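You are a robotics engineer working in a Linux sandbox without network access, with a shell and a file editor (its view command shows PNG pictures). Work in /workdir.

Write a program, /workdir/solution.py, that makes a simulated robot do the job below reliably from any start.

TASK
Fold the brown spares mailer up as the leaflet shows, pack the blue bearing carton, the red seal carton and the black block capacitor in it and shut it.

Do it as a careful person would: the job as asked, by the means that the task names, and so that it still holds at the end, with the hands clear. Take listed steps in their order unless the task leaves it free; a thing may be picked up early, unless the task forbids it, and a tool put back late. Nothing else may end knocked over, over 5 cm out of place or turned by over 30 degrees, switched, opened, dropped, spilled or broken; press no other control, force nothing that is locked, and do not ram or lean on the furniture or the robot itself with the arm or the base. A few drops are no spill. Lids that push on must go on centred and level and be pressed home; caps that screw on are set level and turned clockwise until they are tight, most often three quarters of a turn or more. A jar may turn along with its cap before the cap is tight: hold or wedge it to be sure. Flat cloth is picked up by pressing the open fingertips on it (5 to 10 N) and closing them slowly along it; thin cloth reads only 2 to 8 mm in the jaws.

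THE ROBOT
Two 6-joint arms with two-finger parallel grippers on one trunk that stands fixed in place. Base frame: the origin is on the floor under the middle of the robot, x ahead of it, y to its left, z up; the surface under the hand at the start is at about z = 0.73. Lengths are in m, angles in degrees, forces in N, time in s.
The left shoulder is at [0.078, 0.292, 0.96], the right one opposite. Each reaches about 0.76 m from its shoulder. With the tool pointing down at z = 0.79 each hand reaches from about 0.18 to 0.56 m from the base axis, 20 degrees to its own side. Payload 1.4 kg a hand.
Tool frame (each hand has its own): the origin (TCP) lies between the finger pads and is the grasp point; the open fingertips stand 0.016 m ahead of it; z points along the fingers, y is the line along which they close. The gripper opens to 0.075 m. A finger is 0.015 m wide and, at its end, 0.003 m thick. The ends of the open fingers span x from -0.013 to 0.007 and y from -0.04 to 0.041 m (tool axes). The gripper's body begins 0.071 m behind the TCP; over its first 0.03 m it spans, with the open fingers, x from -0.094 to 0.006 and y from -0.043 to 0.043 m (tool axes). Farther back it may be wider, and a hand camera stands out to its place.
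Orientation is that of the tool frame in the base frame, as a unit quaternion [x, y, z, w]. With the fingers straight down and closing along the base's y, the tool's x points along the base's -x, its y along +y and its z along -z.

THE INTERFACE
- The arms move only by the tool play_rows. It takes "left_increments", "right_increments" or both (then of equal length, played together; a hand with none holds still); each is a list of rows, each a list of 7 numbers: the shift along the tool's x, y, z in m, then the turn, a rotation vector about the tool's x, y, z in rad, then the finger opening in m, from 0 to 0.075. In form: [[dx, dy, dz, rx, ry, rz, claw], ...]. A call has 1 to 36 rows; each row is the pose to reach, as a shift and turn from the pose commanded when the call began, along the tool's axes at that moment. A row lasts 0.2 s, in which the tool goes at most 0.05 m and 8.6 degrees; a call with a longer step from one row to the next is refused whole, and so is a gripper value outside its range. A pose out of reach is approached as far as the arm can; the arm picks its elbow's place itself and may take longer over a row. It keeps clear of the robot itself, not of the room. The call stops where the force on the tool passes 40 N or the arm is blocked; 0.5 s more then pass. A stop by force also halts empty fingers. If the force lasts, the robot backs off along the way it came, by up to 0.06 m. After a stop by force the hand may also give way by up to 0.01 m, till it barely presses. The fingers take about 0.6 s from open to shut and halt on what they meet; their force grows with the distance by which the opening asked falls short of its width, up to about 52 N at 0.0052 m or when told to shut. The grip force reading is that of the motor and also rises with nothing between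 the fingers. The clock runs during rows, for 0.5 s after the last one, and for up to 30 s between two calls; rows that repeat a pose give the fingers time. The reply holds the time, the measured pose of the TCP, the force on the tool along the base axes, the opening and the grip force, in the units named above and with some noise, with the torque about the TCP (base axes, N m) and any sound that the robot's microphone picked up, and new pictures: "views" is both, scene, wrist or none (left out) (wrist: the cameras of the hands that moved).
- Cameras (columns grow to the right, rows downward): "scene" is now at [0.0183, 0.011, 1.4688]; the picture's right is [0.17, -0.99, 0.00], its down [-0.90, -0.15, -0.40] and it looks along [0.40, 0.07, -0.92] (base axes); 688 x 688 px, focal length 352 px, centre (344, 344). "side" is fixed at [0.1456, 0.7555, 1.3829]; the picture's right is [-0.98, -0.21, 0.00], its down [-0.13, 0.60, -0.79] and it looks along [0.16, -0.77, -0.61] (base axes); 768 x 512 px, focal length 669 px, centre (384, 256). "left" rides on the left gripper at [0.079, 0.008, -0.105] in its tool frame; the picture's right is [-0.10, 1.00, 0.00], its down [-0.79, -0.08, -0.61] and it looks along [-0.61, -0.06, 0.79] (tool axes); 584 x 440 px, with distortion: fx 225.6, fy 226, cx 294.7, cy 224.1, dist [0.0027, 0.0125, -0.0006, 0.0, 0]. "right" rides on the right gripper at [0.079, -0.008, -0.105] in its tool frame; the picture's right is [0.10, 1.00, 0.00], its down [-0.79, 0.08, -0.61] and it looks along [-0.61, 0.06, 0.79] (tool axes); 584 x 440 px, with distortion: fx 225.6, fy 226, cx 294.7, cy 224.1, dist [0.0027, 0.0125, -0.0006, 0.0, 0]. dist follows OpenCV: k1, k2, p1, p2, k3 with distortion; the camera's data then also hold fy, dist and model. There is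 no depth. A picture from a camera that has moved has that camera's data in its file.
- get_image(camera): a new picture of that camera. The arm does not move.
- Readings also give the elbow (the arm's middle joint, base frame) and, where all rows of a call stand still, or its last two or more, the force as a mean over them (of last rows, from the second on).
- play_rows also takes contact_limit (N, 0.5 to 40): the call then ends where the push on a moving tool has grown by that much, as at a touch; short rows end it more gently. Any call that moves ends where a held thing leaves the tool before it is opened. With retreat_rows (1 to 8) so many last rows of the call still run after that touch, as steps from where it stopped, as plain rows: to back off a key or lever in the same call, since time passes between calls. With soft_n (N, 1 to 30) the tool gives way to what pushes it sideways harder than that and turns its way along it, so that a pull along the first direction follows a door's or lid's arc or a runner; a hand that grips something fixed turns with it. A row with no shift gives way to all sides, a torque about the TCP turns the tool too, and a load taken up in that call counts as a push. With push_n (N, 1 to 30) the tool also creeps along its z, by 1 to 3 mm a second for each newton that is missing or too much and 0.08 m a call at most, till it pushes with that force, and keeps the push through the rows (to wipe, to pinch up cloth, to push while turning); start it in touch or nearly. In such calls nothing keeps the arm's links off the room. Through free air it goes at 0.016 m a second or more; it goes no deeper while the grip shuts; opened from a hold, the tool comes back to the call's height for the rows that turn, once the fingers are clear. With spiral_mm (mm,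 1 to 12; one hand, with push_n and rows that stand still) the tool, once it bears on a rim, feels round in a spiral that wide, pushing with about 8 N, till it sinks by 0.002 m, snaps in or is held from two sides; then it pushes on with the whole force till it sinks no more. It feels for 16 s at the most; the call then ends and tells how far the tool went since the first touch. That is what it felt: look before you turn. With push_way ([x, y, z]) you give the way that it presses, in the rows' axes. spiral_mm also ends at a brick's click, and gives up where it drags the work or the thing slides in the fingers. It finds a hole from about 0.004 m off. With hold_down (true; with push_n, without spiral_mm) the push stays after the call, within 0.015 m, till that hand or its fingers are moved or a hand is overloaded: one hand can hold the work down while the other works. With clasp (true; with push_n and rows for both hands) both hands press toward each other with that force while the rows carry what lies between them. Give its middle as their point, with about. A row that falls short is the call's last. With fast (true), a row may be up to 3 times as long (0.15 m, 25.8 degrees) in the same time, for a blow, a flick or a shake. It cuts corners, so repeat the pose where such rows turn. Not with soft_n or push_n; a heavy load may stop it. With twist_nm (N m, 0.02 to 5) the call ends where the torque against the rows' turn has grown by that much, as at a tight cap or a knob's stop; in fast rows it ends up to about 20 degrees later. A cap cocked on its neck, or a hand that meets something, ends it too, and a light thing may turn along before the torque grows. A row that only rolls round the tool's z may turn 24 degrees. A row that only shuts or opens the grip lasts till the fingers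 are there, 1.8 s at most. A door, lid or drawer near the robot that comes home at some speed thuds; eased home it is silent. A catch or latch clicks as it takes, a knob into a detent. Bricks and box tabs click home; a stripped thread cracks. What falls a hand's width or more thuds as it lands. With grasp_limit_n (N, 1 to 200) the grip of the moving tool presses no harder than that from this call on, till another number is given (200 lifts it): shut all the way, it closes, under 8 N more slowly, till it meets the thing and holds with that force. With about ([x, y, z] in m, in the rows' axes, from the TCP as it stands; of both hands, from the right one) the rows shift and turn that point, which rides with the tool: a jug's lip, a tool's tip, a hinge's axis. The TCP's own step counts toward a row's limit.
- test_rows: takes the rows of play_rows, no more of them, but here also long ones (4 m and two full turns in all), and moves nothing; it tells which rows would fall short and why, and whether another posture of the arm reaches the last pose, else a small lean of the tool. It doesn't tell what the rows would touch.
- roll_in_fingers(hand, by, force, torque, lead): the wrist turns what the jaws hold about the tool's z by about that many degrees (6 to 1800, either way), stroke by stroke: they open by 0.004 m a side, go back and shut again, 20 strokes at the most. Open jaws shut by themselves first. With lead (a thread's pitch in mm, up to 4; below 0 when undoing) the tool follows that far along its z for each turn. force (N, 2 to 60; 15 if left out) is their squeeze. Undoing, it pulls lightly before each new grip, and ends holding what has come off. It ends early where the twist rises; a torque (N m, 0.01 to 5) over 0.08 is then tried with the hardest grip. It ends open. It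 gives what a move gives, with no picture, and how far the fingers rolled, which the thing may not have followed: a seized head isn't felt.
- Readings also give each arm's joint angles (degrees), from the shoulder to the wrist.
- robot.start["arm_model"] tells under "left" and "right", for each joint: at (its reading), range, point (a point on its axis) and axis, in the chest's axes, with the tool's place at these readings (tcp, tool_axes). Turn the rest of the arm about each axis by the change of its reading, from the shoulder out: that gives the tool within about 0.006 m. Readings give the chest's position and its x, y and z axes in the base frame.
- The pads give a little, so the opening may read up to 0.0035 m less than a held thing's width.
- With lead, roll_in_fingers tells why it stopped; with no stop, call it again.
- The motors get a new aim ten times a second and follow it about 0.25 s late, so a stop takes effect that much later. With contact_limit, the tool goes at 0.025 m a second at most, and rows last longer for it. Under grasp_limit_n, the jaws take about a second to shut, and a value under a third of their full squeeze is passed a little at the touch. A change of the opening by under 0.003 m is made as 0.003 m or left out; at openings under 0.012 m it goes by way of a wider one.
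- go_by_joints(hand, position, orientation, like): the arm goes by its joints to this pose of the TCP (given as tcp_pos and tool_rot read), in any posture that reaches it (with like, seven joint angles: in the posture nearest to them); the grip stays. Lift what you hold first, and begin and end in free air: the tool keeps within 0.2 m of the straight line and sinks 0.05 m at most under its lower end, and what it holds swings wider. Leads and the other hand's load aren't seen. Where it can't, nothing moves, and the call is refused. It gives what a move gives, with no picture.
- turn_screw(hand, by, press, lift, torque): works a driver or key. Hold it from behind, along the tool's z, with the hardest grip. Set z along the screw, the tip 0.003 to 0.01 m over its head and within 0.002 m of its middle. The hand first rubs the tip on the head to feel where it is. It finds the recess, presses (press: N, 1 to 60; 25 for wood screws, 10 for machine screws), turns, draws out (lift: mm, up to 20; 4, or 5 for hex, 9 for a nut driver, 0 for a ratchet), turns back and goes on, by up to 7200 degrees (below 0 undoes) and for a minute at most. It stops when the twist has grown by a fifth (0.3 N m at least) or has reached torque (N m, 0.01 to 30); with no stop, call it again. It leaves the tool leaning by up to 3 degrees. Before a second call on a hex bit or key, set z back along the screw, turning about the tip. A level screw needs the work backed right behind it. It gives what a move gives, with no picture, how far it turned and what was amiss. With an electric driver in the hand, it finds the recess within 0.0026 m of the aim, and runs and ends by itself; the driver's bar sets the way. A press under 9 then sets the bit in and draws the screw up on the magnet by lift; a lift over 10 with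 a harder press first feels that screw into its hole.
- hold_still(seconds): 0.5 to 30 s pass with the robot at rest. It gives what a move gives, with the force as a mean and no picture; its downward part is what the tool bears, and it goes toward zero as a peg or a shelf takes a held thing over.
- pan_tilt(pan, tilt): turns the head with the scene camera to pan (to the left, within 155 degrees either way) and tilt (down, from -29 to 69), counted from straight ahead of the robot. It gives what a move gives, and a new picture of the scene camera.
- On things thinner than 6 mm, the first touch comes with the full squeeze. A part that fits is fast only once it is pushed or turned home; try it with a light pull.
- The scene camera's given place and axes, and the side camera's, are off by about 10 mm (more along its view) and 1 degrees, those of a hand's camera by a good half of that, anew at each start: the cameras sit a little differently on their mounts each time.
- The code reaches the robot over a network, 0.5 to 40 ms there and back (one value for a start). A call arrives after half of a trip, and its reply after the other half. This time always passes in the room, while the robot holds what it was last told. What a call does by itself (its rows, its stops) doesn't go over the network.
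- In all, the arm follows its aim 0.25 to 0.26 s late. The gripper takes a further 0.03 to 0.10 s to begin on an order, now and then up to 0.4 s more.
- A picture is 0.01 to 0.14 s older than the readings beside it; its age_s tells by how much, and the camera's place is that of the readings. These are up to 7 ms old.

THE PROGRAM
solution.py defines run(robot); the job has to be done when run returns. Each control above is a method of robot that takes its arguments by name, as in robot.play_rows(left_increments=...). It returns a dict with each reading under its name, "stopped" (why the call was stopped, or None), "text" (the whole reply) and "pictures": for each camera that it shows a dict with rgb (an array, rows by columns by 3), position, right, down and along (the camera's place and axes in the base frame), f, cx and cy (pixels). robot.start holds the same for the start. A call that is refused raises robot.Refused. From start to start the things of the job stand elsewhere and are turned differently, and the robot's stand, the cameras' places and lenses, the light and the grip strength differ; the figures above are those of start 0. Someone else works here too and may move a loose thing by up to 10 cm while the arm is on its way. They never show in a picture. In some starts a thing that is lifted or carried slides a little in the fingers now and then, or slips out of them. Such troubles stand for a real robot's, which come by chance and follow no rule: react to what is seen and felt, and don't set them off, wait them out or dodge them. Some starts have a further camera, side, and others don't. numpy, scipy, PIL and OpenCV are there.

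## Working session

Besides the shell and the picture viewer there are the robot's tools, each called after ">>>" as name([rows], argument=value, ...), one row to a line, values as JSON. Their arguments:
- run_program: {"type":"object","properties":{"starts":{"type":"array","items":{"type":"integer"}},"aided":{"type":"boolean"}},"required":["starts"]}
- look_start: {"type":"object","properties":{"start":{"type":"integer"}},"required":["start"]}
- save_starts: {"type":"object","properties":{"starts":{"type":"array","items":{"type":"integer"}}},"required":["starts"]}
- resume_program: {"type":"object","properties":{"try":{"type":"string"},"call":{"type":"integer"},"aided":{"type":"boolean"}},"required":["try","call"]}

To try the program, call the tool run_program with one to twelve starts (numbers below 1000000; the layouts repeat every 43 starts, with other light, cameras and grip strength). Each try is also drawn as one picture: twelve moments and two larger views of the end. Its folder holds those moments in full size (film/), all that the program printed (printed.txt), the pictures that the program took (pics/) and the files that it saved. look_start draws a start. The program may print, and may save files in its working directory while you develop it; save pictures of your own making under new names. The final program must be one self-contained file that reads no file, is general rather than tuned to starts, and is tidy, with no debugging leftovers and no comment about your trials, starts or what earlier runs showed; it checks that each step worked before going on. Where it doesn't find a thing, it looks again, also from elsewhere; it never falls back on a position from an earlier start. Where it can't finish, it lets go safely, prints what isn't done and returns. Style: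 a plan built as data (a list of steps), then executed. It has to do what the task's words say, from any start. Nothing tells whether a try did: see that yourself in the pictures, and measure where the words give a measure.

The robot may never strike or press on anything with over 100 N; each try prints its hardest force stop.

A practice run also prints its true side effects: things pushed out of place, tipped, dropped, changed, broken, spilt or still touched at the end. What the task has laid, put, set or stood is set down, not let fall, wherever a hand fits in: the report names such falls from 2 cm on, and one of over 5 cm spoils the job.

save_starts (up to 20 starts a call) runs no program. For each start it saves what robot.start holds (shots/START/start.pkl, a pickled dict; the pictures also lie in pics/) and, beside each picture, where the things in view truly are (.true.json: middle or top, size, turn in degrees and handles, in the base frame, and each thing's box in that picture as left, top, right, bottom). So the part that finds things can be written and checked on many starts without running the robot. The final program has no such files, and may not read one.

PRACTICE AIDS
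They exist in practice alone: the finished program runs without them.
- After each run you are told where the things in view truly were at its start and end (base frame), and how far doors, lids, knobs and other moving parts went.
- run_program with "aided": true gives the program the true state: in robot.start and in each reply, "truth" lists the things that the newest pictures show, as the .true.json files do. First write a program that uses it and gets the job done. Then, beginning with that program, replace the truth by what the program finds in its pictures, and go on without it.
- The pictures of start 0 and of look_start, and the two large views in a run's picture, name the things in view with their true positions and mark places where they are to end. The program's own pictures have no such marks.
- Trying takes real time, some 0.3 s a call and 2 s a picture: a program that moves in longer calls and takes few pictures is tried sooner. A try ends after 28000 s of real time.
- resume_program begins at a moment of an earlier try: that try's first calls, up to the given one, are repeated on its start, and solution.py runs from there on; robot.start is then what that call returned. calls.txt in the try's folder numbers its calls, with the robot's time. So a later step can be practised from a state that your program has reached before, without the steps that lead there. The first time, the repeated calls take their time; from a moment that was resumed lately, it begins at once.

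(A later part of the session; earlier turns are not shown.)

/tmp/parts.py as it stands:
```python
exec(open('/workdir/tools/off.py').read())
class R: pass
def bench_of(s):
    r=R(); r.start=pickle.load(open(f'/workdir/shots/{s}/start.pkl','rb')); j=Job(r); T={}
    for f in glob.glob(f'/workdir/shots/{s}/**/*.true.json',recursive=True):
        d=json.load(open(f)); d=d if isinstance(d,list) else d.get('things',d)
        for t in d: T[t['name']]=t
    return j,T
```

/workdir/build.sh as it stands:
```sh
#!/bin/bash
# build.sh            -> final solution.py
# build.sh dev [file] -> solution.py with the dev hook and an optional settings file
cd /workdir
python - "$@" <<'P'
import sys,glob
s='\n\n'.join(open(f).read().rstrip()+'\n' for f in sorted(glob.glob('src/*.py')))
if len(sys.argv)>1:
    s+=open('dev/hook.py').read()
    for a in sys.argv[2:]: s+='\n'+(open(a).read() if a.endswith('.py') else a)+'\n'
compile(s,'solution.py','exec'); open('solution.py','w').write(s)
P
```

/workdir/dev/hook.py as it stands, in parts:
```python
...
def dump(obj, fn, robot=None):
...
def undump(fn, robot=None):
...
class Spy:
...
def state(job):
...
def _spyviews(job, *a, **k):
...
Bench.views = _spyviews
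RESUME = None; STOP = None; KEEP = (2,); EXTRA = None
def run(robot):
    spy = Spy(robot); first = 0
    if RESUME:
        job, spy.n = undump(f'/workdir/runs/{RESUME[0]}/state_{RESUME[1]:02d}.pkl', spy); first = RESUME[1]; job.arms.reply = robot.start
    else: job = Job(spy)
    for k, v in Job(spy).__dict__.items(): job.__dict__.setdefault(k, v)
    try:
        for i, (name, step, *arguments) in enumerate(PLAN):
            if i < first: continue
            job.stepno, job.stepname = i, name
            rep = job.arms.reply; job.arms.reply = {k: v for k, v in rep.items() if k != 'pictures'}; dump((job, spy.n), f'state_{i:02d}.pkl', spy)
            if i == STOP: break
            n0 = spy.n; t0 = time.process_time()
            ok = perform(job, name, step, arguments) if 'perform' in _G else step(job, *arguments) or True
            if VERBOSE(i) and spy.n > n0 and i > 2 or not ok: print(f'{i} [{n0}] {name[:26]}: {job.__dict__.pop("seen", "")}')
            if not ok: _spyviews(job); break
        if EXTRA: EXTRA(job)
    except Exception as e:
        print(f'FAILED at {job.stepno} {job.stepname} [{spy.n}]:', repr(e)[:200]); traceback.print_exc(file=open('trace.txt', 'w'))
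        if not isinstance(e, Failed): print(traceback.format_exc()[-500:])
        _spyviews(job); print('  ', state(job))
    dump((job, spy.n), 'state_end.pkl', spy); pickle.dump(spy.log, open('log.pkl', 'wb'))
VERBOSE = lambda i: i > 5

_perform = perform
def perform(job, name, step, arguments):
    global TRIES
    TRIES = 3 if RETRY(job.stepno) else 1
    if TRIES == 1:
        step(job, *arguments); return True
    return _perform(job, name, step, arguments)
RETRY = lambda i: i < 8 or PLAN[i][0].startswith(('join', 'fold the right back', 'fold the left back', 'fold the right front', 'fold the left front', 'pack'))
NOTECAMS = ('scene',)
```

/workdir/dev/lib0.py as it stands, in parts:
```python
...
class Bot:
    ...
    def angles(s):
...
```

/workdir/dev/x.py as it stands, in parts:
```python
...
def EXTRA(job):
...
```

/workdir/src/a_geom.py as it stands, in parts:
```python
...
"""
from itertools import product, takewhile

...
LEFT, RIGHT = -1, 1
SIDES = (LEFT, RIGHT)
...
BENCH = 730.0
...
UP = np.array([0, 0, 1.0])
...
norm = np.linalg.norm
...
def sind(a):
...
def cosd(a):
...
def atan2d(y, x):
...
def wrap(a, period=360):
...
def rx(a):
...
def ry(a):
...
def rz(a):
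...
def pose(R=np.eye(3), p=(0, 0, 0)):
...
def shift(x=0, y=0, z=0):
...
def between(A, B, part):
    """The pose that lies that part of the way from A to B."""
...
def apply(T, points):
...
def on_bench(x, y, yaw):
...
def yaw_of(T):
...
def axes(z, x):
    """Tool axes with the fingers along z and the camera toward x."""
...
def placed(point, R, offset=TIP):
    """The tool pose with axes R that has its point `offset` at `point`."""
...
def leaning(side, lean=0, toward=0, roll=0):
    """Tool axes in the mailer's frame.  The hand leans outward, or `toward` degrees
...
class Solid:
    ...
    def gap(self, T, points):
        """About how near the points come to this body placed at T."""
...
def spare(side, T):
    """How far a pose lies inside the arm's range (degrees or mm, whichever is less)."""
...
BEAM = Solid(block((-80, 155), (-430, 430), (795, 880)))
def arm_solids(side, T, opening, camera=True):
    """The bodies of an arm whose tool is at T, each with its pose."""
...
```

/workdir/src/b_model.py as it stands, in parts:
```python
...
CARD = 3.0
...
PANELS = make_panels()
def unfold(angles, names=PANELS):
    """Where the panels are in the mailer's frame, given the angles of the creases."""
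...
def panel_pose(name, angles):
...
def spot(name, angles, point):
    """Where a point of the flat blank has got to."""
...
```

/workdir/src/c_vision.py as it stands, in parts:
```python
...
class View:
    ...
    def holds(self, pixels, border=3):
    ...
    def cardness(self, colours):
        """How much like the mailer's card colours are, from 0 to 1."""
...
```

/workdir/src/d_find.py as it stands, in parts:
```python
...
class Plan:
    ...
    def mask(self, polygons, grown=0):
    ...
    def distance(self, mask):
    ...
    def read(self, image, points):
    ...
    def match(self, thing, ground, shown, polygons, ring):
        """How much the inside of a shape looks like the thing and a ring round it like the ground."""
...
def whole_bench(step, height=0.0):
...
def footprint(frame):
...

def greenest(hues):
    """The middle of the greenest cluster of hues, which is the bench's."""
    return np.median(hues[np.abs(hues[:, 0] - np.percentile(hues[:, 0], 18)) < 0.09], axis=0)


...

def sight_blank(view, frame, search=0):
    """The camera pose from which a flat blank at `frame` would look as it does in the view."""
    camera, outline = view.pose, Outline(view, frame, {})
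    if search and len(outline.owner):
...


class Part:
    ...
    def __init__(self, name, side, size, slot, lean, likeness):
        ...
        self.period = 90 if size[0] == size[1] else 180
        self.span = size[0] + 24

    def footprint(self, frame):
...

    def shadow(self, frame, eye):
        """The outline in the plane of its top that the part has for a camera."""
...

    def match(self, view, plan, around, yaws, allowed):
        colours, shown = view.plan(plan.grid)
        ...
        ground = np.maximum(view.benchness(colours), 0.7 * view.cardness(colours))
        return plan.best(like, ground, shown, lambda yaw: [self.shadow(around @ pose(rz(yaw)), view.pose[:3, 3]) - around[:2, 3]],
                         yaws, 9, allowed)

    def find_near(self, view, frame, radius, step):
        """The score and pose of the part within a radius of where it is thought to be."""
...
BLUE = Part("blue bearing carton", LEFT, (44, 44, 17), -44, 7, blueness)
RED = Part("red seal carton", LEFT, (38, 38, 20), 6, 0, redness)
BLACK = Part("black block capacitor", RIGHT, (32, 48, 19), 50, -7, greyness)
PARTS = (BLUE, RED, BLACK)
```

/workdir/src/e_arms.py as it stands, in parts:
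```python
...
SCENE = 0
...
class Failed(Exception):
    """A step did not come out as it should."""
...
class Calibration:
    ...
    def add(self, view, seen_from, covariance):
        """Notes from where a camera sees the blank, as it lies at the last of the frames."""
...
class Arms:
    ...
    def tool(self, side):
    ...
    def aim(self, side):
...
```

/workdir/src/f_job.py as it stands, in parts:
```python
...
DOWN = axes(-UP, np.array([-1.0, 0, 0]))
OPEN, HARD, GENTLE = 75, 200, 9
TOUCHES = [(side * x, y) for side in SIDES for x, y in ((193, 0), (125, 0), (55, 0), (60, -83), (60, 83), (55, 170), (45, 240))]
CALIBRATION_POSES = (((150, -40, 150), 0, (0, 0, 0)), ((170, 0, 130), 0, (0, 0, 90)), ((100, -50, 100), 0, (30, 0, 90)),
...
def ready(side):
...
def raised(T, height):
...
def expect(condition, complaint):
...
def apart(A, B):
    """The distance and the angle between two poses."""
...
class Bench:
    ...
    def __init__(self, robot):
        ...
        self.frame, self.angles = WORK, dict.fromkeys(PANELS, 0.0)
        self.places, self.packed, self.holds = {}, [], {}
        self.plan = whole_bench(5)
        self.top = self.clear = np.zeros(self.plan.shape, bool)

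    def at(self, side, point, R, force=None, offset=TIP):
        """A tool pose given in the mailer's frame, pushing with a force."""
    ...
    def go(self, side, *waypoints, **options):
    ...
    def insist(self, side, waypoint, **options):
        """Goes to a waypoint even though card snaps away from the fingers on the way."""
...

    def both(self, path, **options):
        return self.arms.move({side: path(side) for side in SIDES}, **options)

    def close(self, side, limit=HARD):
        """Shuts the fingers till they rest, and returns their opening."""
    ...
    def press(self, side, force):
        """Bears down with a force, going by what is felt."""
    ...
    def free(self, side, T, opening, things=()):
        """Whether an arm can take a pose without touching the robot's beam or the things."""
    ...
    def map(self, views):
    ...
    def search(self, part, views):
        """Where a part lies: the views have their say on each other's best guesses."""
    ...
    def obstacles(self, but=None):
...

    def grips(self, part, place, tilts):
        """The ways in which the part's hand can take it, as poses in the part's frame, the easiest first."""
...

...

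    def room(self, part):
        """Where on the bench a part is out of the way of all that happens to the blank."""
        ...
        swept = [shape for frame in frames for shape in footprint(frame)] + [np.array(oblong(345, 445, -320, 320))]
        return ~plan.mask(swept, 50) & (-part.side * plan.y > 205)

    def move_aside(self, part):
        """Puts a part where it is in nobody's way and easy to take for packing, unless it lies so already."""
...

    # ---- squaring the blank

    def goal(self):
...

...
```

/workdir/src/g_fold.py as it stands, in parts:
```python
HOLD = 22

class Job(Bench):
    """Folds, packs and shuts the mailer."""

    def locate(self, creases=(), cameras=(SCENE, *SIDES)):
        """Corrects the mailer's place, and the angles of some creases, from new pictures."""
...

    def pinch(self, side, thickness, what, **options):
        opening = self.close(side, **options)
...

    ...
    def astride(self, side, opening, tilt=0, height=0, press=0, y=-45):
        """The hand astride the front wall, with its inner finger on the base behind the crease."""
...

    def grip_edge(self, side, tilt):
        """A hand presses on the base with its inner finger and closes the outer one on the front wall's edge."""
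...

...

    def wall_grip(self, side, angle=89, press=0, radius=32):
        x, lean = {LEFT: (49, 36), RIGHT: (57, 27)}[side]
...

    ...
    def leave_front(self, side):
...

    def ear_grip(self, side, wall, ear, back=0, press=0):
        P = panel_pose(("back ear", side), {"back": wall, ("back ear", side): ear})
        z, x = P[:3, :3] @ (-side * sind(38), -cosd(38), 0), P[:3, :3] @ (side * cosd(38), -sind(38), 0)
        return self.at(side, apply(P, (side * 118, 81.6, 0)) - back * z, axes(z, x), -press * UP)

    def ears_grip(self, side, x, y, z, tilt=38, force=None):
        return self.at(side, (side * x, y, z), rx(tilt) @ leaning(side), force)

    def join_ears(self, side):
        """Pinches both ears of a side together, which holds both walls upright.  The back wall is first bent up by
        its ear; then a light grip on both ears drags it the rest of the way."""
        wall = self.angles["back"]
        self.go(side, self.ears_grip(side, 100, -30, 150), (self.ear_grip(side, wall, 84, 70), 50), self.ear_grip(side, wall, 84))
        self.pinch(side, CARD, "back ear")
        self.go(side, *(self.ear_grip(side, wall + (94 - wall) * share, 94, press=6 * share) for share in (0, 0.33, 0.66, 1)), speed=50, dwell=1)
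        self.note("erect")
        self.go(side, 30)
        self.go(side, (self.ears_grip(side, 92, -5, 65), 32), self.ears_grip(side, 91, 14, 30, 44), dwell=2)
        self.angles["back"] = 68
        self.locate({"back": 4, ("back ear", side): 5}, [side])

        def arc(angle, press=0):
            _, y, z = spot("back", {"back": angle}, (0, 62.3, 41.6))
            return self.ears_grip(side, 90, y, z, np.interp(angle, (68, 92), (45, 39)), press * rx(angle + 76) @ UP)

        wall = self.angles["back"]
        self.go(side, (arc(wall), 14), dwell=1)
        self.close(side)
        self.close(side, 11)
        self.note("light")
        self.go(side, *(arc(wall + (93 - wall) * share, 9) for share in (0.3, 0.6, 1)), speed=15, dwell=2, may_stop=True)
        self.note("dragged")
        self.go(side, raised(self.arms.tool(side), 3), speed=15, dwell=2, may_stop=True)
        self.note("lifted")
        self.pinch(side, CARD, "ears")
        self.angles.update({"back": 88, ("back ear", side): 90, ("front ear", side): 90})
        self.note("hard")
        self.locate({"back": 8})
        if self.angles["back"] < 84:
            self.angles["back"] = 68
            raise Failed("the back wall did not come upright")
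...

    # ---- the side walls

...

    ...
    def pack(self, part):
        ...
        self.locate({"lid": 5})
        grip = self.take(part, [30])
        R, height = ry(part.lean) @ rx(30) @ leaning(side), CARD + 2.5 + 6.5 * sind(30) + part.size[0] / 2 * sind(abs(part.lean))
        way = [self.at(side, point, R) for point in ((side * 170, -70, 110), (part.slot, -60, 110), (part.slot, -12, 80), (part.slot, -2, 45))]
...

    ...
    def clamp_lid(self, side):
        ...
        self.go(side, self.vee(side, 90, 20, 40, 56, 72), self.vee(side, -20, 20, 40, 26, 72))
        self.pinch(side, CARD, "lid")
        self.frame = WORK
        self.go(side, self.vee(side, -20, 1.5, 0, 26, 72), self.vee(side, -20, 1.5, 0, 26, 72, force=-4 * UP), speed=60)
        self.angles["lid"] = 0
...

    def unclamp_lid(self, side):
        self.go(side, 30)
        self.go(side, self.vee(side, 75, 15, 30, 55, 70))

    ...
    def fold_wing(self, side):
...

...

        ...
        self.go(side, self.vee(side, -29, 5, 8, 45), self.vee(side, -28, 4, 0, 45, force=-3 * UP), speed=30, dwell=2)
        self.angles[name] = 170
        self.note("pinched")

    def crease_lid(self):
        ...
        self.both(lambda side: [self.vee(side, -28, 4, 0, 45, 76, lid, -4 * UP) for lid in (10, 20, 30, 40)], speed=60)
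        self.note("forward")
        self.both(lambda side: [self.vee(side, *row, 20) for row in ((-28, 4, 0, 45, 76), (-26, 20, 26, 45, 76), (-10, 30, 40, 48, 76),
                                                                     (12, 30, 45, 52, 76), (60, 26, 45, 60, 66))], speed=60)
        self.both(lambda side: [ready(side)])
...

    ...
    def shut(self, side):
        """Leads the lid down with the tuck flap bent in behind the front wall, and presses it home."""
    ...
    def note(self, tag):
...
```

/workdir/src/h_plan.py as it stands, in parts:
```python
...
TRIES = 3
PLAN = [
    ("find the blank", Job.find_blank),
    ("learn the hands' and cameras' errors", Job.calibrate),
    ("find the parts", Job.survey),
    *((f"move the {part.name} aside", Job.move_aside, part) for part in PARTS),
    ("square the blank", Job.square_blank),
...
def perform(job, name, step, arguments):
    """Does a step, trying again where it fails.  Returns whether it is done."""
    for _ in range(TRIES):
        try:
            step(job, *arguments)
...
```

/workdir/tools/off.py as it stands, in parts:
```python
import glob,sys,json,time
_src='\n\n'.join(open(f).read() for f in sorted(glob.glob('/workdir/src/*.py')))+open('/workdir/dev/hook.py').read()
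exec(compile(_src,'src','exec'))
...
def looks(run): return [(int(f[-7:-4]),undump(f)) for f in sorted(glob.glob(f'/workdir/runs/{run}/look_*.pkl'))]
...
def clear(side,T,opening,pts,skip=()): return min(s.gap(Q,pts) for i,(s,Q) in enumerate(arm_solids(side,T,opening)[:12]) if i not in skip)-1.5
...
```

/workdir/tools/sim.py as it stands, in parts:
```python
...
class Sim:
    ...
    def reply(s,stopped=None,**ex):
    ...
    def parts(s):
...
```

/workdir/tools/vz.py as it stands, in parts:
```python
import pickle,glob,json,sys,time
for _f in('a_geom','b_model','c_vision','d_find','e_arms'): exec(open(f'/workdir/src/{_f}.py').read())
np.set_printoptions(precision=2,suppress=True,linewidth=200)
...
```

```bash
cd /workdir; python - <<'P'
exec(open('/tmp/parts.py').read())
def margins(j,side,T,op,things):
    pts=np.vstack([apply(P,s.points) for s,P in arm_solids(side,T,op)])
    return spare(side,T),BEAM.gap(np.eye(4),pts),min([s.gap(P,pts) for s,P in things]+[99]),pts[:,2].min()-BENCH
for s,names in ((0,'bb'),(8,'r'),(12,'b'),(20,'b'),(21,'k'),(35,'k'),(18,'b'),(15,'b'),(39,'r')):
    j,T=bench_of(s)
    for p in PARTS:
        t=T[p.name]; j.places[p]=on_bench(t['centre'][0]*1e3,t['centre'][1]*1e3,t['yaw'])
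    for p in {'bb':[BLUE,BLACK],'r':[RED],'b':[BLUE],'k':[BLACK]}[names]:
        P=j.places[p]; out=[]
        for side in SIDES:
          for yaw in range(0,360,15):
            off=wrap(yaw,90)
            if abs(off)>30: continue
            for tilt in range(-40,61,10):
                G=P@placed((0,0,2.5+6.5*abs(sind(tilt))),rz(yaw)@rx(tilt)@leaning(side))
                if spare(side,G)<3: continue
                m=np.min([margins(j,side,raised(G,h),68,j.obstacles(p)) for h in (0,30,60)],axis=0)
                if m[0]>3 and m[1]>10 and m[2]>5 and m[3]>0: out.append((abs(off),side!=p.side,-min(m[0],m[1]),yaw,tilt,*np.round(m[:3]).astype(int)))
        out.sort(); seen=set(); o=''
        for r in out:
            k=(r[0],r[1],r[3]%180//90 if p is BLACK else 0)
            if k not in seen and len(seen)<4: seen.add(k); o+=f' off{r[0]:.0f}{"O" if r[1] else ""} y{r[3]} t{r[4]} {list(map(int,r[5:]))};'
        print(s,p.name[:5],np.round(P[:2,3]),o)
P
```

```text
0 blue  [213. 225.]  off0 y0 t-40 [31, 30, 20]; off15 y15 t-40 [37, 27, 24]; off15O y285 t-40 [16, 29, 99]; off30 y330 t-30 [31, 26, 61];
0 black [ 219. -125.]  off0 y0 t-40 [29, 29, 99]; off0 y90 t-30 [21, 22, 99]; off15 y15 t-30 [31, 30, 99]; off15 y345 t-40 [39, 30, 99];
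8 red s [711. 324.]  off15 y285 t50 [29, 29, 7]; off30 y330 t50 [42, 29, 44];
12 blue  [243. 119.]  off0 y270 t-20 [37, 37, 99]; off0O y180 t-30 [30, 29, 99]; off15 y285 t-40 [36, 33, 99]; off15O y345 t50 [39, 29, 99];
20 blue  [234. 340.]  off0 y90 t-30 [34, 32, 36]; off15 y75 t-30 [39, 32, 40]; off30 y60 t-20 [49, 33, 59]; off30O y210 t50 [35, 14, 99];
21 black [ 236. -428.]  off0 y180 t-30 [30, 30, 99]; off0 y90 t-20 [37, 28, 99]; off15 y105 t-20 [35, 32, 99]; off15 y195 t-30 [36, 31, 99];
35 black [ 634. -219.]  off0 y90 t50 [64, 29, 99]; off15 y75 t50 [63, 29, 99]; off15 y105 t50 [63, 29, 99]; off30 y60 t50 [62, 29, 99];
18 blue  [721. 392.]  off0 y0 t50 [7, 30, 99]; off15 y15 t50 [26, 29, 99]; off30 y30 t50 [33, 29, 99];
15 blue  [668.  12.]  off0O y270 t50 [7, 30, 99]; off15 y255 t50 [20, 29, 99]; off15O y285 t50 [16, 29, 99]; off30 y240 t50 [28, 29, 81];
39 red s [685.  38.]  off0 y180 t50 [23, 29, 45]; off15 y195 t50 [19, 29, 63]; off30 y210 t50 [4, 30, 79];
```

```bash
cd /workdir; cp -r src /tmp/src_079; python - <<'P'
import re
def sub(fn,a,b):
    s=open(fn).read(); assert s.count(a)==1,(fn,a,s.count(a)); open(fn,'w').write(s.replace(a,b))
def block(fn,start,end,new):
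    s=open(fn).read(); i=s.index(start); k=s.index(end,i+1); open(fn,'w').write(s[:i]+new+s[k:])
D,F,G,H='src/d_find.py','src/f_job.py','src/g_fold.py','src/h_plan.py'
# ---- finding
block(D,'    def shadow(self','    def match(self, view, plan','')
sub(D,'''lambda yaw: [self.shadow(around @ pose(rz(yaw)), view.pose[:3, 3]) - around[:2, 3]],
                         yaws, 9, allowed)''','''lambda yaw: [shadow(self.solid, around @ pose(rz(yaw)), view, self.size[2]) - around[:2, 3]],
                         yaws, 9, allowed)''')
sub(D,'def greenest(hues):','''def shadow(solid, T, view, height=0):
    """The outline that a body has for a camera, in a plane at a height over the bench."""
    eye, corners = view.pose[:3, 3], apply(T, solid.corners)
    flat = (eye + (corners - eye) * ((BENCH + height - eye[2]) / (corners[:, 2:] - eye[2])))[:, :2]
    return flat[ConvexHull(flat).vertices]


def greenest(hues):''')
sub(D,'def sight_blank(','''def follow(view, frame, angles):
    """Where the mailer is by its silhouette, if that is clearly not where it was."""
    plan = whole_bench(5)
    colours, shown = view.plan(plan.grid)
    like = view.cardness(colours)

    def best(near, radius, turns):
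        def shapes(yaw):
            return [shadow(PANELS[name].solid, on_bench(*near[:2, 3], yaw) @ P, view) - near[:2, 3] for name, P in unfold(angles).items()]

        within = np.hypot(plan.x - near[0, 3], plan.y - near[1, 3]) <= radius
        return plan.best(like, 1 - like, shown, shapes, yaw_of(near) + np.array(turns), 20, within)

    score, seen = best(best(frame, 150, range(-48, 49, 8))[1], 25, range(-8, 9, 2))
    return seen if score > best(frame, 8, (-3, 0, 3))[0] + 0.06 else frame


def sight_blank(''')
sub(D,'''        self.span = size[0] + 24
''','')
# ---- bench
sub(F,'''    def both(self''','''    def settle(self, side, T, opening):
        """Goes to a pose in free air and makes up for what the joints' friction leaves."""
        self.go(side, (T, opening), dwell=1)
        for _ in range(2):
            miss = (T - self.arms.tool(side))[:3, 3]
            if 1.5 < norm(miss) < 12:
                self.go(side, shift(*miss) @ self.arms.aim(side), dwell=1)

    def both(self''')
block(F,'    def grips(self','    def room(self','''    def grips(self, part, place, any_way=False):
        """The ways in which the part's hand can take it, as a pose in the part's frame and a width, the easiest
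        first.  To be packed, it must be taken squarely across its first size with the hand at the packing tilt."""
        side, things = part.side, self.obstacles(part)
        for askew, tilt in product((0, 12, -12), GRIP_TILTS) if any_way else [(0, PACK_TILT)]:
            grips = [(placed((0, 0, 2.5 + 6.5 * abs(sind(tilt))), rz(yaw + askew) @ rx(tilt) @ leaning(side)), part.size[yaw // 90 % 2])
                     for yaw in range(0, 360, 90 if any_way else part.period)]
            for grip, width in sorted(grips, key=lambda pair: apart(ready(side), place @ pair[0])[1]):
                above = raised(place @ grip, 70)
                way = [place @ grip, above] + [between(above, ready(side), share) for share in (0.3, 0.6)]
                if all(self.free(side, T, width + SLACK, things) for T in way):
                    yield grip, width

    def handy(self, part, place):
        return next(self.grips(part, place), None) is not None

    def take(self, part, any_way=False):
        """Picks a part up, looking for it from just above.  Returns the grip."""
        side = part.side
        for _ in range(4):
            place = self.places[part]
            grip, width = next(self.grips(part, place, any_way), (None, 0))
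            expect(width, f"the {part.name} lies where the hand cannot take it")
            self.go(side, (raised(place @ grip, 70), width + SLACK), dwell=2)
            view = self.arms.view(side)
            score, seen = part.find_near(view, part.find_near(view, place, 130, 4)[1], 8, 1)
            if score < 0.45:
                self.go(side, ready(side))
                self.places[part] = self.search(part, self.views())
                continue
            turned = wrap(yaw_of(seen) - yaw_of(place), part.period)
            self.places[part] = on_bench(*seen[:2, 3], yaw_of(place) + turned)
            if apart(place, seen)[0] < 15 and abs(turned) < 12:
                break
        else:
            raise Failed(f"the {part.name} is not where it was seen")
        T = self.places[part] @ grip
        self.settle(side, raised(T, 32), width + SLACK)
        down = self.go(side, raised(self.arms.aim(side), -32), speed=25, contact_limit=6, may_stop=True)
        if not (down or self.arms.tool(side)[2, 3] < T[2, 3] + 4) or not -4 < self.close(side, GENTLE) - width < 4 + 3 * any_way:
            self.go(side, width + SLACK)
            self.go(side, raised(T, 70))
            raise Failed(f"the hand missed the {part.name}")
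        return grip

    def carry(self, part, *waypoints, **options):
        opening = self.arms.opening(part.side)
        done = self.go(part.side, *waypoints, may_stop=True, **options)
        expect(done and self.arms.opening(part.side) > opening - 7, f"the {part.name} slipped out")

''')
block(F,'    def move_aside(self','    # ---- squaring','''    def ways_aside(self, part, grip):
        """Places where a part is in nobody's way and handy for packing, the best first, each with the way there."""
        side, plan, start = part.side, self.plan, self.places[part]
        others = plan.mask([other.footprint(T) for other, T in self.places.items() if other is not part])
        crowding = np.maximum(60 - plan.distance(~self.clear), 0) * 2 + np.maximum(80 - plan.distance(others), 0) * 2
        cost = (np.hypot(plan.x - start[0, 3], plan.y - start[1, 3]) * 0.1 + crowding + 2 * plan.distance(self.room(part))
                + np.maximum(np.abs(np.hypot(plan.x - 60, plan.y + 300 * side) - 410) - 110, 0))
        for i, turned in product(np.argsort(cost, axis=None)[:900:6], (0, 45, -45, 90, -90)):
            x, y = plan.x.flat[i], plan.y.flat[i]
            place = on_bench(x, y, atan2d(y + 300 * side, x - 60) - atan2d(*-grip[1::-1, 0]) + turned)
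            way = [raised(between(start, place, share) @ grip, 35) for share in np.linspace(0, 1, 5)]
            if (self.free(side, place @ grip, OPEN, self.obstacles(part)) and self.handy(part, place)
                    and all(self.free(side, T, OPEN) for T in way[:0:-1])):
                yield place, way

    def move_aside(self, part):
        """Puts a part where it is in nobody's way and handy for packing, unless it lies so already."""
        side = part.side
        if self.plan.read(self.room(part), self.places[part][:3, 3]) and self.handy(part, self.places[part]):
            return
        grip = self.take(part, any_way=True)
        place, way = next(self.ways_aside(part, grip), (self.places[part], []))
        self.carry(part, *way, raised(place @ grip, 10), speed=120)
        self.places[part] = place
        self.go(side, place @ grip, speed=25, contact_limit=4, may_stop=True)
        self.go(side, self.arms.opening(side) + SLACK)
        self.go(side, raised(place @ grip, 70), ready(side))
        expect(way, f"there is no room for the {part.name}")

''')
sub(F,"return ~plan.mask(swept, 50) & (-part.side * plan.y > 205)","return ~plan.mask(swept, 50) & (-part.side * plan.y > 205) & (np.hypot(plan.x - 60, plan.y + 300 * part.side) < 560)")
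sub(F,"OPEN, HARD, GENTLE = 75, 200, 9\n","OPEN, SLACK, HARD, GENTLE = 75, 24, 200, 9\nPACK_TILT, GRIP_TILTS = 30, (30, 15, 0, 38, 45, -15, -30, 52, -40)\n")
sub(F,"        self.places, self.packed, self.holds = {}, [], {}\n","        self.places, self.packed, self.holds = {}, [], {}\n        self.attempt = 0\n")
# ---- folding
block(G,'    def locate(self','    def pinch(self','''    def locate(self, creases=()):
        """Corrects the mailer's place, and the angles of some creases, from new pictures."""
        views = self.views()
        frame = self.frame if self.holds else follow(views[0], self.frame, self.angles)
        loose = {name: 2.5 for name in PANELS if PANELS[name].parent}
        self.frame, self.angles = locate(views, frame, self.angles, {**loose, **dict(creases)})

    def dither(self, size):
        """An offset that differs from one attempt at a step to the next."""
        return (0, size, -size)[self.attempt % 3]

''')
block(G,'    def grip_edge(self','    def wall_grip(self','''    def grip_edge(self, side, tilt, width=None):
        """A hand presses on the base with its inner finger and closes the outer one on the front wall's edge.
        Where the opening is not the width expected, it tries again a little farther in or out."""
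        y = -45
        for _ in range(3):
            self.settle(side, self.astride(side, OPEN, tilt, 5, y=y), OPEN)
            self.go(side, raised(self.arms.aim(side), -7.5), speed=20)
            self.press(side, PRY)
            opening = self.close(side, GENTLE)
            self.note("gripped")
            if width is None or width - 2.7 < opening < width + 5:
                return opening
            self.lift_off(side, tilt)
            y, tilt = (y + np.clip(width - opening, -4, 4), tilt) if opening > 50 else (y, tilt - 1)
        raise Failed("the fingers missed the front wall's edge")

    def lift_off(self, side, tilt):
        self.go(side, OPEN, grasp_limit_n=HARD, may_stop=True)
        self.insist(side, raised(self.arms.tool(side), 3), speed=60)
        self.go(side, self.astride(side, OPEN, tilt, 8))

    def tip_front(self, side, start, end):
        """The hand tips over its inner finger, which lifts the edge that it holds."""
        offset = shift(*(self.arms.aim(side) - self.astride(side, OPEN, start, press=PRY))[:3, 3])
        for share in (0.4, 0.7, 1):
            self.go(side, offset @ self.astride(side, self.arms.opening(side), start + (end - start) * share, press=PRY),
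                    spin=12, dwell=1, grasp_limit_n=GENTLE, may_stop=True)
        self.note(end)
        expect(self.arms.opening(side) > 40, "the front wall's edge slipped from the fingers")

    def raise_front(self):
        """The hands take turns at the wall's edge till the right one can shut on the wall, which stands it up."""
        self.both(lambda side: [(self.astride(side, OPEN, 0, 70), OPEN)], dwell=2, grasp_limit_n=HARD)
        self.locate({"front": 6 + 8 * (self.attempt > 0)})
        expect(apart(self.frame, self.goal())[0] < 30, "the blank was moved")
        turns = [(RIGHT, -3, 9, 67.5), (LEFT, 2, 28, 66), (RIGHT, 2, 28, None), (LEFT, 2, 32, None), (RIGHT, 2, 2, None)]
        for number, (side, start, end, width) in enumerate(turns[np.digitize(self.angles["front"], (8, 22)):]):
            opening = self.grip_edge(side, start, width)
            if number:
                self.lift_off(-side, 2)
            if side == RIGHT and opening < 58:
                break
            self.tip_front(side, start, end)
        self.go(LEFT, self.astride(LEFT, OPEN, 2, 90), ready(LEFT))
        for opening, y in ((30, -46), (15, -47), (3, -48)):
            self.insist(RIGHT, (self.astride(RIGHT, opening, 1, press=10, y=y), opening), speed=40, grasp_limit_n=HARD)
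        self.angles["front"] = 30
        self.pinch(RIGHT, CARD, "front wall")
        self.angles["front"], self.holds[RIGHT] = 90, "front"

''')
sub(G,'HOLD = 22','HOLD, PRY = 22, 18')
block(G,'    def ear_grip(self','    # ---- the side walls','''    def ear_grip(self, side, wall, ear, back=0, press=0):
        P = panel_pose(("back ear", side), {"back": wall, ("back ear", side): ear})
        z, x = P[:3, :3] @ (-side * sind(37), -cosd(37), 0), P[:3, :3] @ (side * cosd(37), -sind(37), 0)
        return self.at(side, apply(P, (side * 113, 86, 0)) - back * z, axes(z, x), -press * UP)

    def ears_grip(self, side, x, y, z, tilt=38, force=None):
        return self.at(side, (side * x, y, z), rx(tilt) @ leaning(side), force)

    def erect_back(self, side):
        """Bends the back wall upright by its ear, so that it springs back less."""
        wall = self.angles["back"]
        self.go(side, self.ears_grip(side, 100, -30, 150), (self.ear_grip(side, wall, 84, 70), 50), self.ear_grip(side, wall, 84))
        self.pinch(side, CARD, "back ear")
        self.go(side, *(self.ear_grip(side, wall + (94 - wall) * share, 90, press=5 * share) for share in (0, 0.33, 0.66, 1)), speed=50, dwell=1)
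        self.note("erect")
        self.go(side, 13, may_stop=True)
        self.go(side, self.ears_grip(side, 91, -5, 85))
        self.angles["back"] = 68

    def join_ears(self, side):
        """Pinches both ears of a side together, which holds both walls upright.  A light grip first drags the back
        ear down, sliding on the front one."""
        def arc(angle, press=0, back=0):
            _, y, z = spot("back", {"back": angle}, (0, 62.3, 40.5))
            R = rx(np.interp(angle, (68, 92), (49, 39))) @ leaning(side)
            return self.at(side, (side * 90, y + self.dither(-2.5), z) - back * R[:, 2], R, press * rx(angle + 76) @ UP)

        if self.angles["back"] < 63:
            self.erect_back(side)
        self.go(side, (arc(68, back=85), 36), dwell=1)
        self.go(side, arc(68, back=10), speed=100)
        self.settle(side, arc(68), 14)
        self.note("astride")
        self.close(side)
        self.close(side, 11)
        self.go(side, *(arc(angle, 9) for angle in (76, 84, 93)), speed=15, dwell=2, may_stop=True)
        self.note("dragged")
        self.go(side, raised(self.arms.tool(side), 3), speed=15, dwell=2, may_stop=True)
        self.pinch(side, CARD, "ears")
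        self.angles.update({"back": 88, ("back ear", side): 90, ("front ear", side): 90})
        self.note("hard")
        self.locate({"back": 8})
        if self.angles["back"] < 84:
            self.angles["back"] = 68
            raise Failed("the back wall did not come upright")
        self.holds[side] = "ears"
        self.leave_front(-side)

''')
sub(G,'''        grip = self.take(part, [30])
        R, height = ry(part.lean) @ rx(30) @ leaning(side), CARD + 2.5 + 6.5 * sind(30) + part''','''        if not self.handy(part, self.places[part]):
            self.move_aside(part)
        grip = self.take(part)
        R, height = ry(part.lean) @ rx(PACK_TILT) @ leaning(side), CARD + grip[2, 3] + 16 * grip[2, 2] + part''')
sub(G,'''        self.pinch(side, CARD, "lid")
''','''        self.pinch(side, CARD, "lid")
        self.holds[side] = "lid"
''')
sub(G,'''    def unclamp_lid(self, side):
''','''    def unclamp_lid(self, side):
        self.holds.pop(side, None)
''')
sub(G,'''        self.angles[name] = 170
''','''        self.angles[name], self.holds[side] = 170, "wing"
''')
sub(G,'''        self.note("forward")
''','''        self.note("forward")
        self.holds.clear()
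''')
sub(H,'''    for _ in range(TRIES):
        try:''','''    for job.attempt in range(TRIES):
        try:''')
P
cat > /tmp/t.py <<'P'
exec(open('/workdir/tools/off.py').read())
import time
for run in ('077_start31','079_start12','079_start5'):
    for n,L in looks(run):
        v=L['views'][0]
        if v.camera==SCENE and L['caller']=='locate' and (L['step'].startswith(('pack','hold the lid','crease the lid','shut','raise the f')) or n%5==0):
            F=L['frame']; t=time.time(); a=follow(v,F,L['angles']); t=time.time()-t
            G=on_bench(F[0,3]+60,F[1,3]-75,yaw_of(F)+20); b=follow(v,G,L['angles'])
            print(run[-2:],n,L['step'][:14],np.round(apart(a,F)),np.round(apart(b,F)),round(t,1),end=' | ')
P
python /tmp/t.py
```

```text
31 299 pack the blue  [0. 0.] [3. 4.] 0.5 | 31 313 pack the black [0. 0.] [3. 0.] 0.4 | 31 329 pack the black [0. 0.] [3. 0.] 0.4 | 31 343 pack the red s [0. 0.] [4. 0.] 0.4 | 31 357 hold the lid [0. 0.] [3. 0.] 0.4 | 31 363 hold the lid [0. 0.] [0. 0.] 0.3 | 31 370 fold the tuck  [0. 0.] [2. 0.] 0.4 | 31 387 crease the lid [12.  0.] [12.  2.] 0.3 | 12 215 fold the left  [0. 0.] [26.  6.] 0.6 | 12 230 join the left  [145.  22.] [185.   4.] 0.5 | 12 313 pack the blue  [0. 0.] [3. 0.] 0.5 | 12 322 pack the blue  [0. 0.] [1. 0.] 0.5 | 12 331 pack the blue  [0. 0.] [1. 0.] 0.5 | t5 150 raise the back [0. 0.] [29.  6.] 0.4 | 
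```

```bash
cd /workdir; cat > /tmp/ed.py <<'P'
def sub(fn,a,b):
    s=open(fn).read(); assert s.count(a)==1,(fn,a,s.count(a)); open(fn,'w').write(s.replace(a,b))
def block(fn,start,end,new):
    s=open(fn).read(); i=s.index(start); k=s.index(end,i+1) if end else len(s); open(fn,'w').write(s[:i]+new+s[k:])
A,B,C,D,E,F,G,H=['/workdir/src/'+n+'.py' for n in ('a_geom','b_model','c_vision','d_find','e_arms','f_job','g_fold','h_plan')]
K='/workdir/dev/hook.py'
P
cp /tmp/ed.py tools/ed.py; cp /tmp/parts.py tools/parts.py; python - <<'P'
exec(open('/workdir/tools/ed.py').read())
sub(D,"return seen if score > best(frame, 8, (-3, 0, 3))[0] + 0.06 else frame","return seen if score > max(best(frame, 8, (-3, 0, 3))[0] + 0.06, 0.6) else frame")
sub(A,"from itertools import","from collections import Counter\nfrom itertools import")
block(H,']\n\n\ndef perform',None,''']
BACK_TO = {"raise the front wall": "square the blank", "crease the lid": "hold the lid"}


def succeeds(job, name, action, *arguments):
    try:
        action(job, *arguments)
    except (Failed, ValueError) as failure:
        print(f"{name}: {failure}")
        return False
    return True


def execute(job, number=0):
    """Goes through the plan, trying again where a step fails.  Returns the names of the steps not done."""
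    names, failures = [step[0] for step in PLAN], Counter()
    while number < len(PLAN):
        name = names[number]
        job.attempt = failures[name]
        if succeeds(job, *PLAN[number]):
            number += 1
            continue
        failures[name] += 1
        if failures[name] == TRIES:
            succeeds(job, "let go", Job.let_go)
            break
        succeeds(job, "back off", Job.recover)
        number = names.index(BACK_TO.get(name, name))
    return names[number:]


def run(robot):
    undone = execute(Job(robot))
    print("Not done: " + "; ".join(undone) if undone else "The mailer is folded, packed and shut.")
''')
block(K,'RESUME = None',None,'''RESUME = None; STOP = None; KEEP = (2,); EXTRA = None
class Halt(Exception): pass
def _wrap(i, name, step):
    def action(job, *arguments):
        spy = job.arms.robot; job.stepno, job.stepname = i, name
        rep = job.arms.reply; job.arms.reply = {k: v for k, v in rep.items() if k != 'pictures'}
        if not job.attempt: dump((job, spy.n), f'state_{i:02d}.pkl', spy)
        if i == STOP: raise Halt()
        n0 = spy.n
        try: step(job, *arguments)
        except Exception as e:
            if not isinstance(e, Failed): print(traceback.format_exc()[-400:])
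            _spyviews(job); print(f'{i} [{n0}-{spy.n}] FAIL', state(job), end=' :: ')
            if not RETRY(i): print(e); raise Halt()
            raise
        if VERBOSE(i) and spy.n > n0: print(f'{i} [{n0}] {name[:20]}: {job.__dict__.pop("seen", "")}')
    return action
def run(robot):
    spy = Spy(robot); first = 0
    if RESUME:
        job, spy.n = undump(f'/workdir/runs/{RESUME[0]}/state_{RESUME[1]:02d}.pkl', spy); first = RESUME[1]; job.arms.reply = robot.start
    else: job = Job(spy)
    for k, v in Job(spy).__dict__.items(): job.__dict__.setdefault(k, v)
    PLAN[:] = [(name, _wrap(i, name, step), *a) for i, (name, step, *a) in enumerate(PLAN)]
    try: print('UNDONE', execute(job, first)[:1])
    except Halt: pass
    except Exception: print(traceback.format_exc()[-600:])
    if EXTRA: EXTRA(job)
    _spyviews(job); job.arms.reply = {k: v for k, v in job.arms.reply.items() if k != 'pictures'}
    dump((job, spy.n), 'state_end.pkl', spy); pickle.dump(spy.log, open('log.pkl', 'wb'))
VERBOSE = lambda i: i > 5
RETRY = lambda i: True
NOTECAMS = ('scene',)
''')
P
python - <<'P'
exec(open('/workdir/tools/parts.py').read())
import time
for s in range(43):
    j,T=bench_of(s); o=''
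    m=T['brown spares mailer']; j.frame=on_bench(m['centre'][0]*1e3,m['centre'][1]*1e3,m['yaw']); j.top=j.clear=(j.plan.x>190)&(j.plan.x<800)&(abs(j.plan.y)<560)
    for p in PARTS:
        t=T[p.name]; j.places[p]=on_bench(t['centre'][0]*1e3,t['centre'][1]*1e3,t['yaw'])
    for p in PARTS:
        P=j.places[p]; t=time.time()
        if j.plan.read(j.room(p),P[:3,3]) and j.handy(p,P): continue
        g,w=next(j.grips(p,P,True),(None,0))
        if not w: o+=f' {p.name[:5]} NOGRIP'; continue
        place,way=next(j.ways_aside(p,g),(None,None)); t=time.time()-t
        if place is None: o+=f' {p.name[:5]} NOROOM'; continue
        tilt=round(np.degrees(np.arccos(-g[2,2])))
        if tilt!=30 or t>3 or w!=p.size[0]: o+=f' {p.name[:5]}({P[0,3]:.0f},{P[1,3]:.0f})t{tilt}w{w}>({place[0,3]:.0f},{place[1,3]:.0f}){t:.0f}s'
        j.places[p]=place
    if o: print(s,o)
P
```

```text
1  black(427,-297)t30w48>(495,-325)0s
2  black(390,-307)t30w48>(390,-375)0s
3  black(382,-359)t30w48>(380,-375)0s
4  red s(694,228)t38w38>(570,395)0s
5  black(304,-255)t30w48>(355,-375)0s
8  red s(711,324)t52w38>(465,385)0s black(485,-167)t30w48>(500,-210)0s
10  black(493,-227)t30w48>(500,-225)0s
12  blue (243,119)t0w44>(355,375)0s
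13  black(464,-184)t30w48>(500,-210)0s
14  blue (268,365)t15w44>(345,395)0s
15  blue (668,12)t52w44>(575,225)0s
18  blue (721,392)t52w44>(575,370)0s
20  blue (234,340)t15w44>(350,380)0s
21  black(236,-428)t0w48>(300,-480)0s
24  black(307,-237)t30w48>(355,-375)0s
34  black(273,-291)t0w32>(355,-375)0s
35  blue (688,344)t38w44>(570,400)0s black(634,-219)t30w48>(575,-230)0s
36  blue (650,131)t38w44>(570,210)0s
39  red s(685,38)t52w38>(575,315)0s
```

```bash
cd /workdir; python - <<'P'
exec(open('/workdir/tools/ed.py').read())
sub(F,"if self.plan.read(self.room(part), self.places[part][:3, 3]) and self.handy","if self.plan.read(self.plan.distance(self.room(part)), self.places[part][:3, 3]) < 12 and self.handy")
P
./build.sh dev "NOTES=lambda i: i in (7,15,28)" "VERBOSE=lambda i: i in (7,15,17,21,27,28)"
```

```text
(no output)
```

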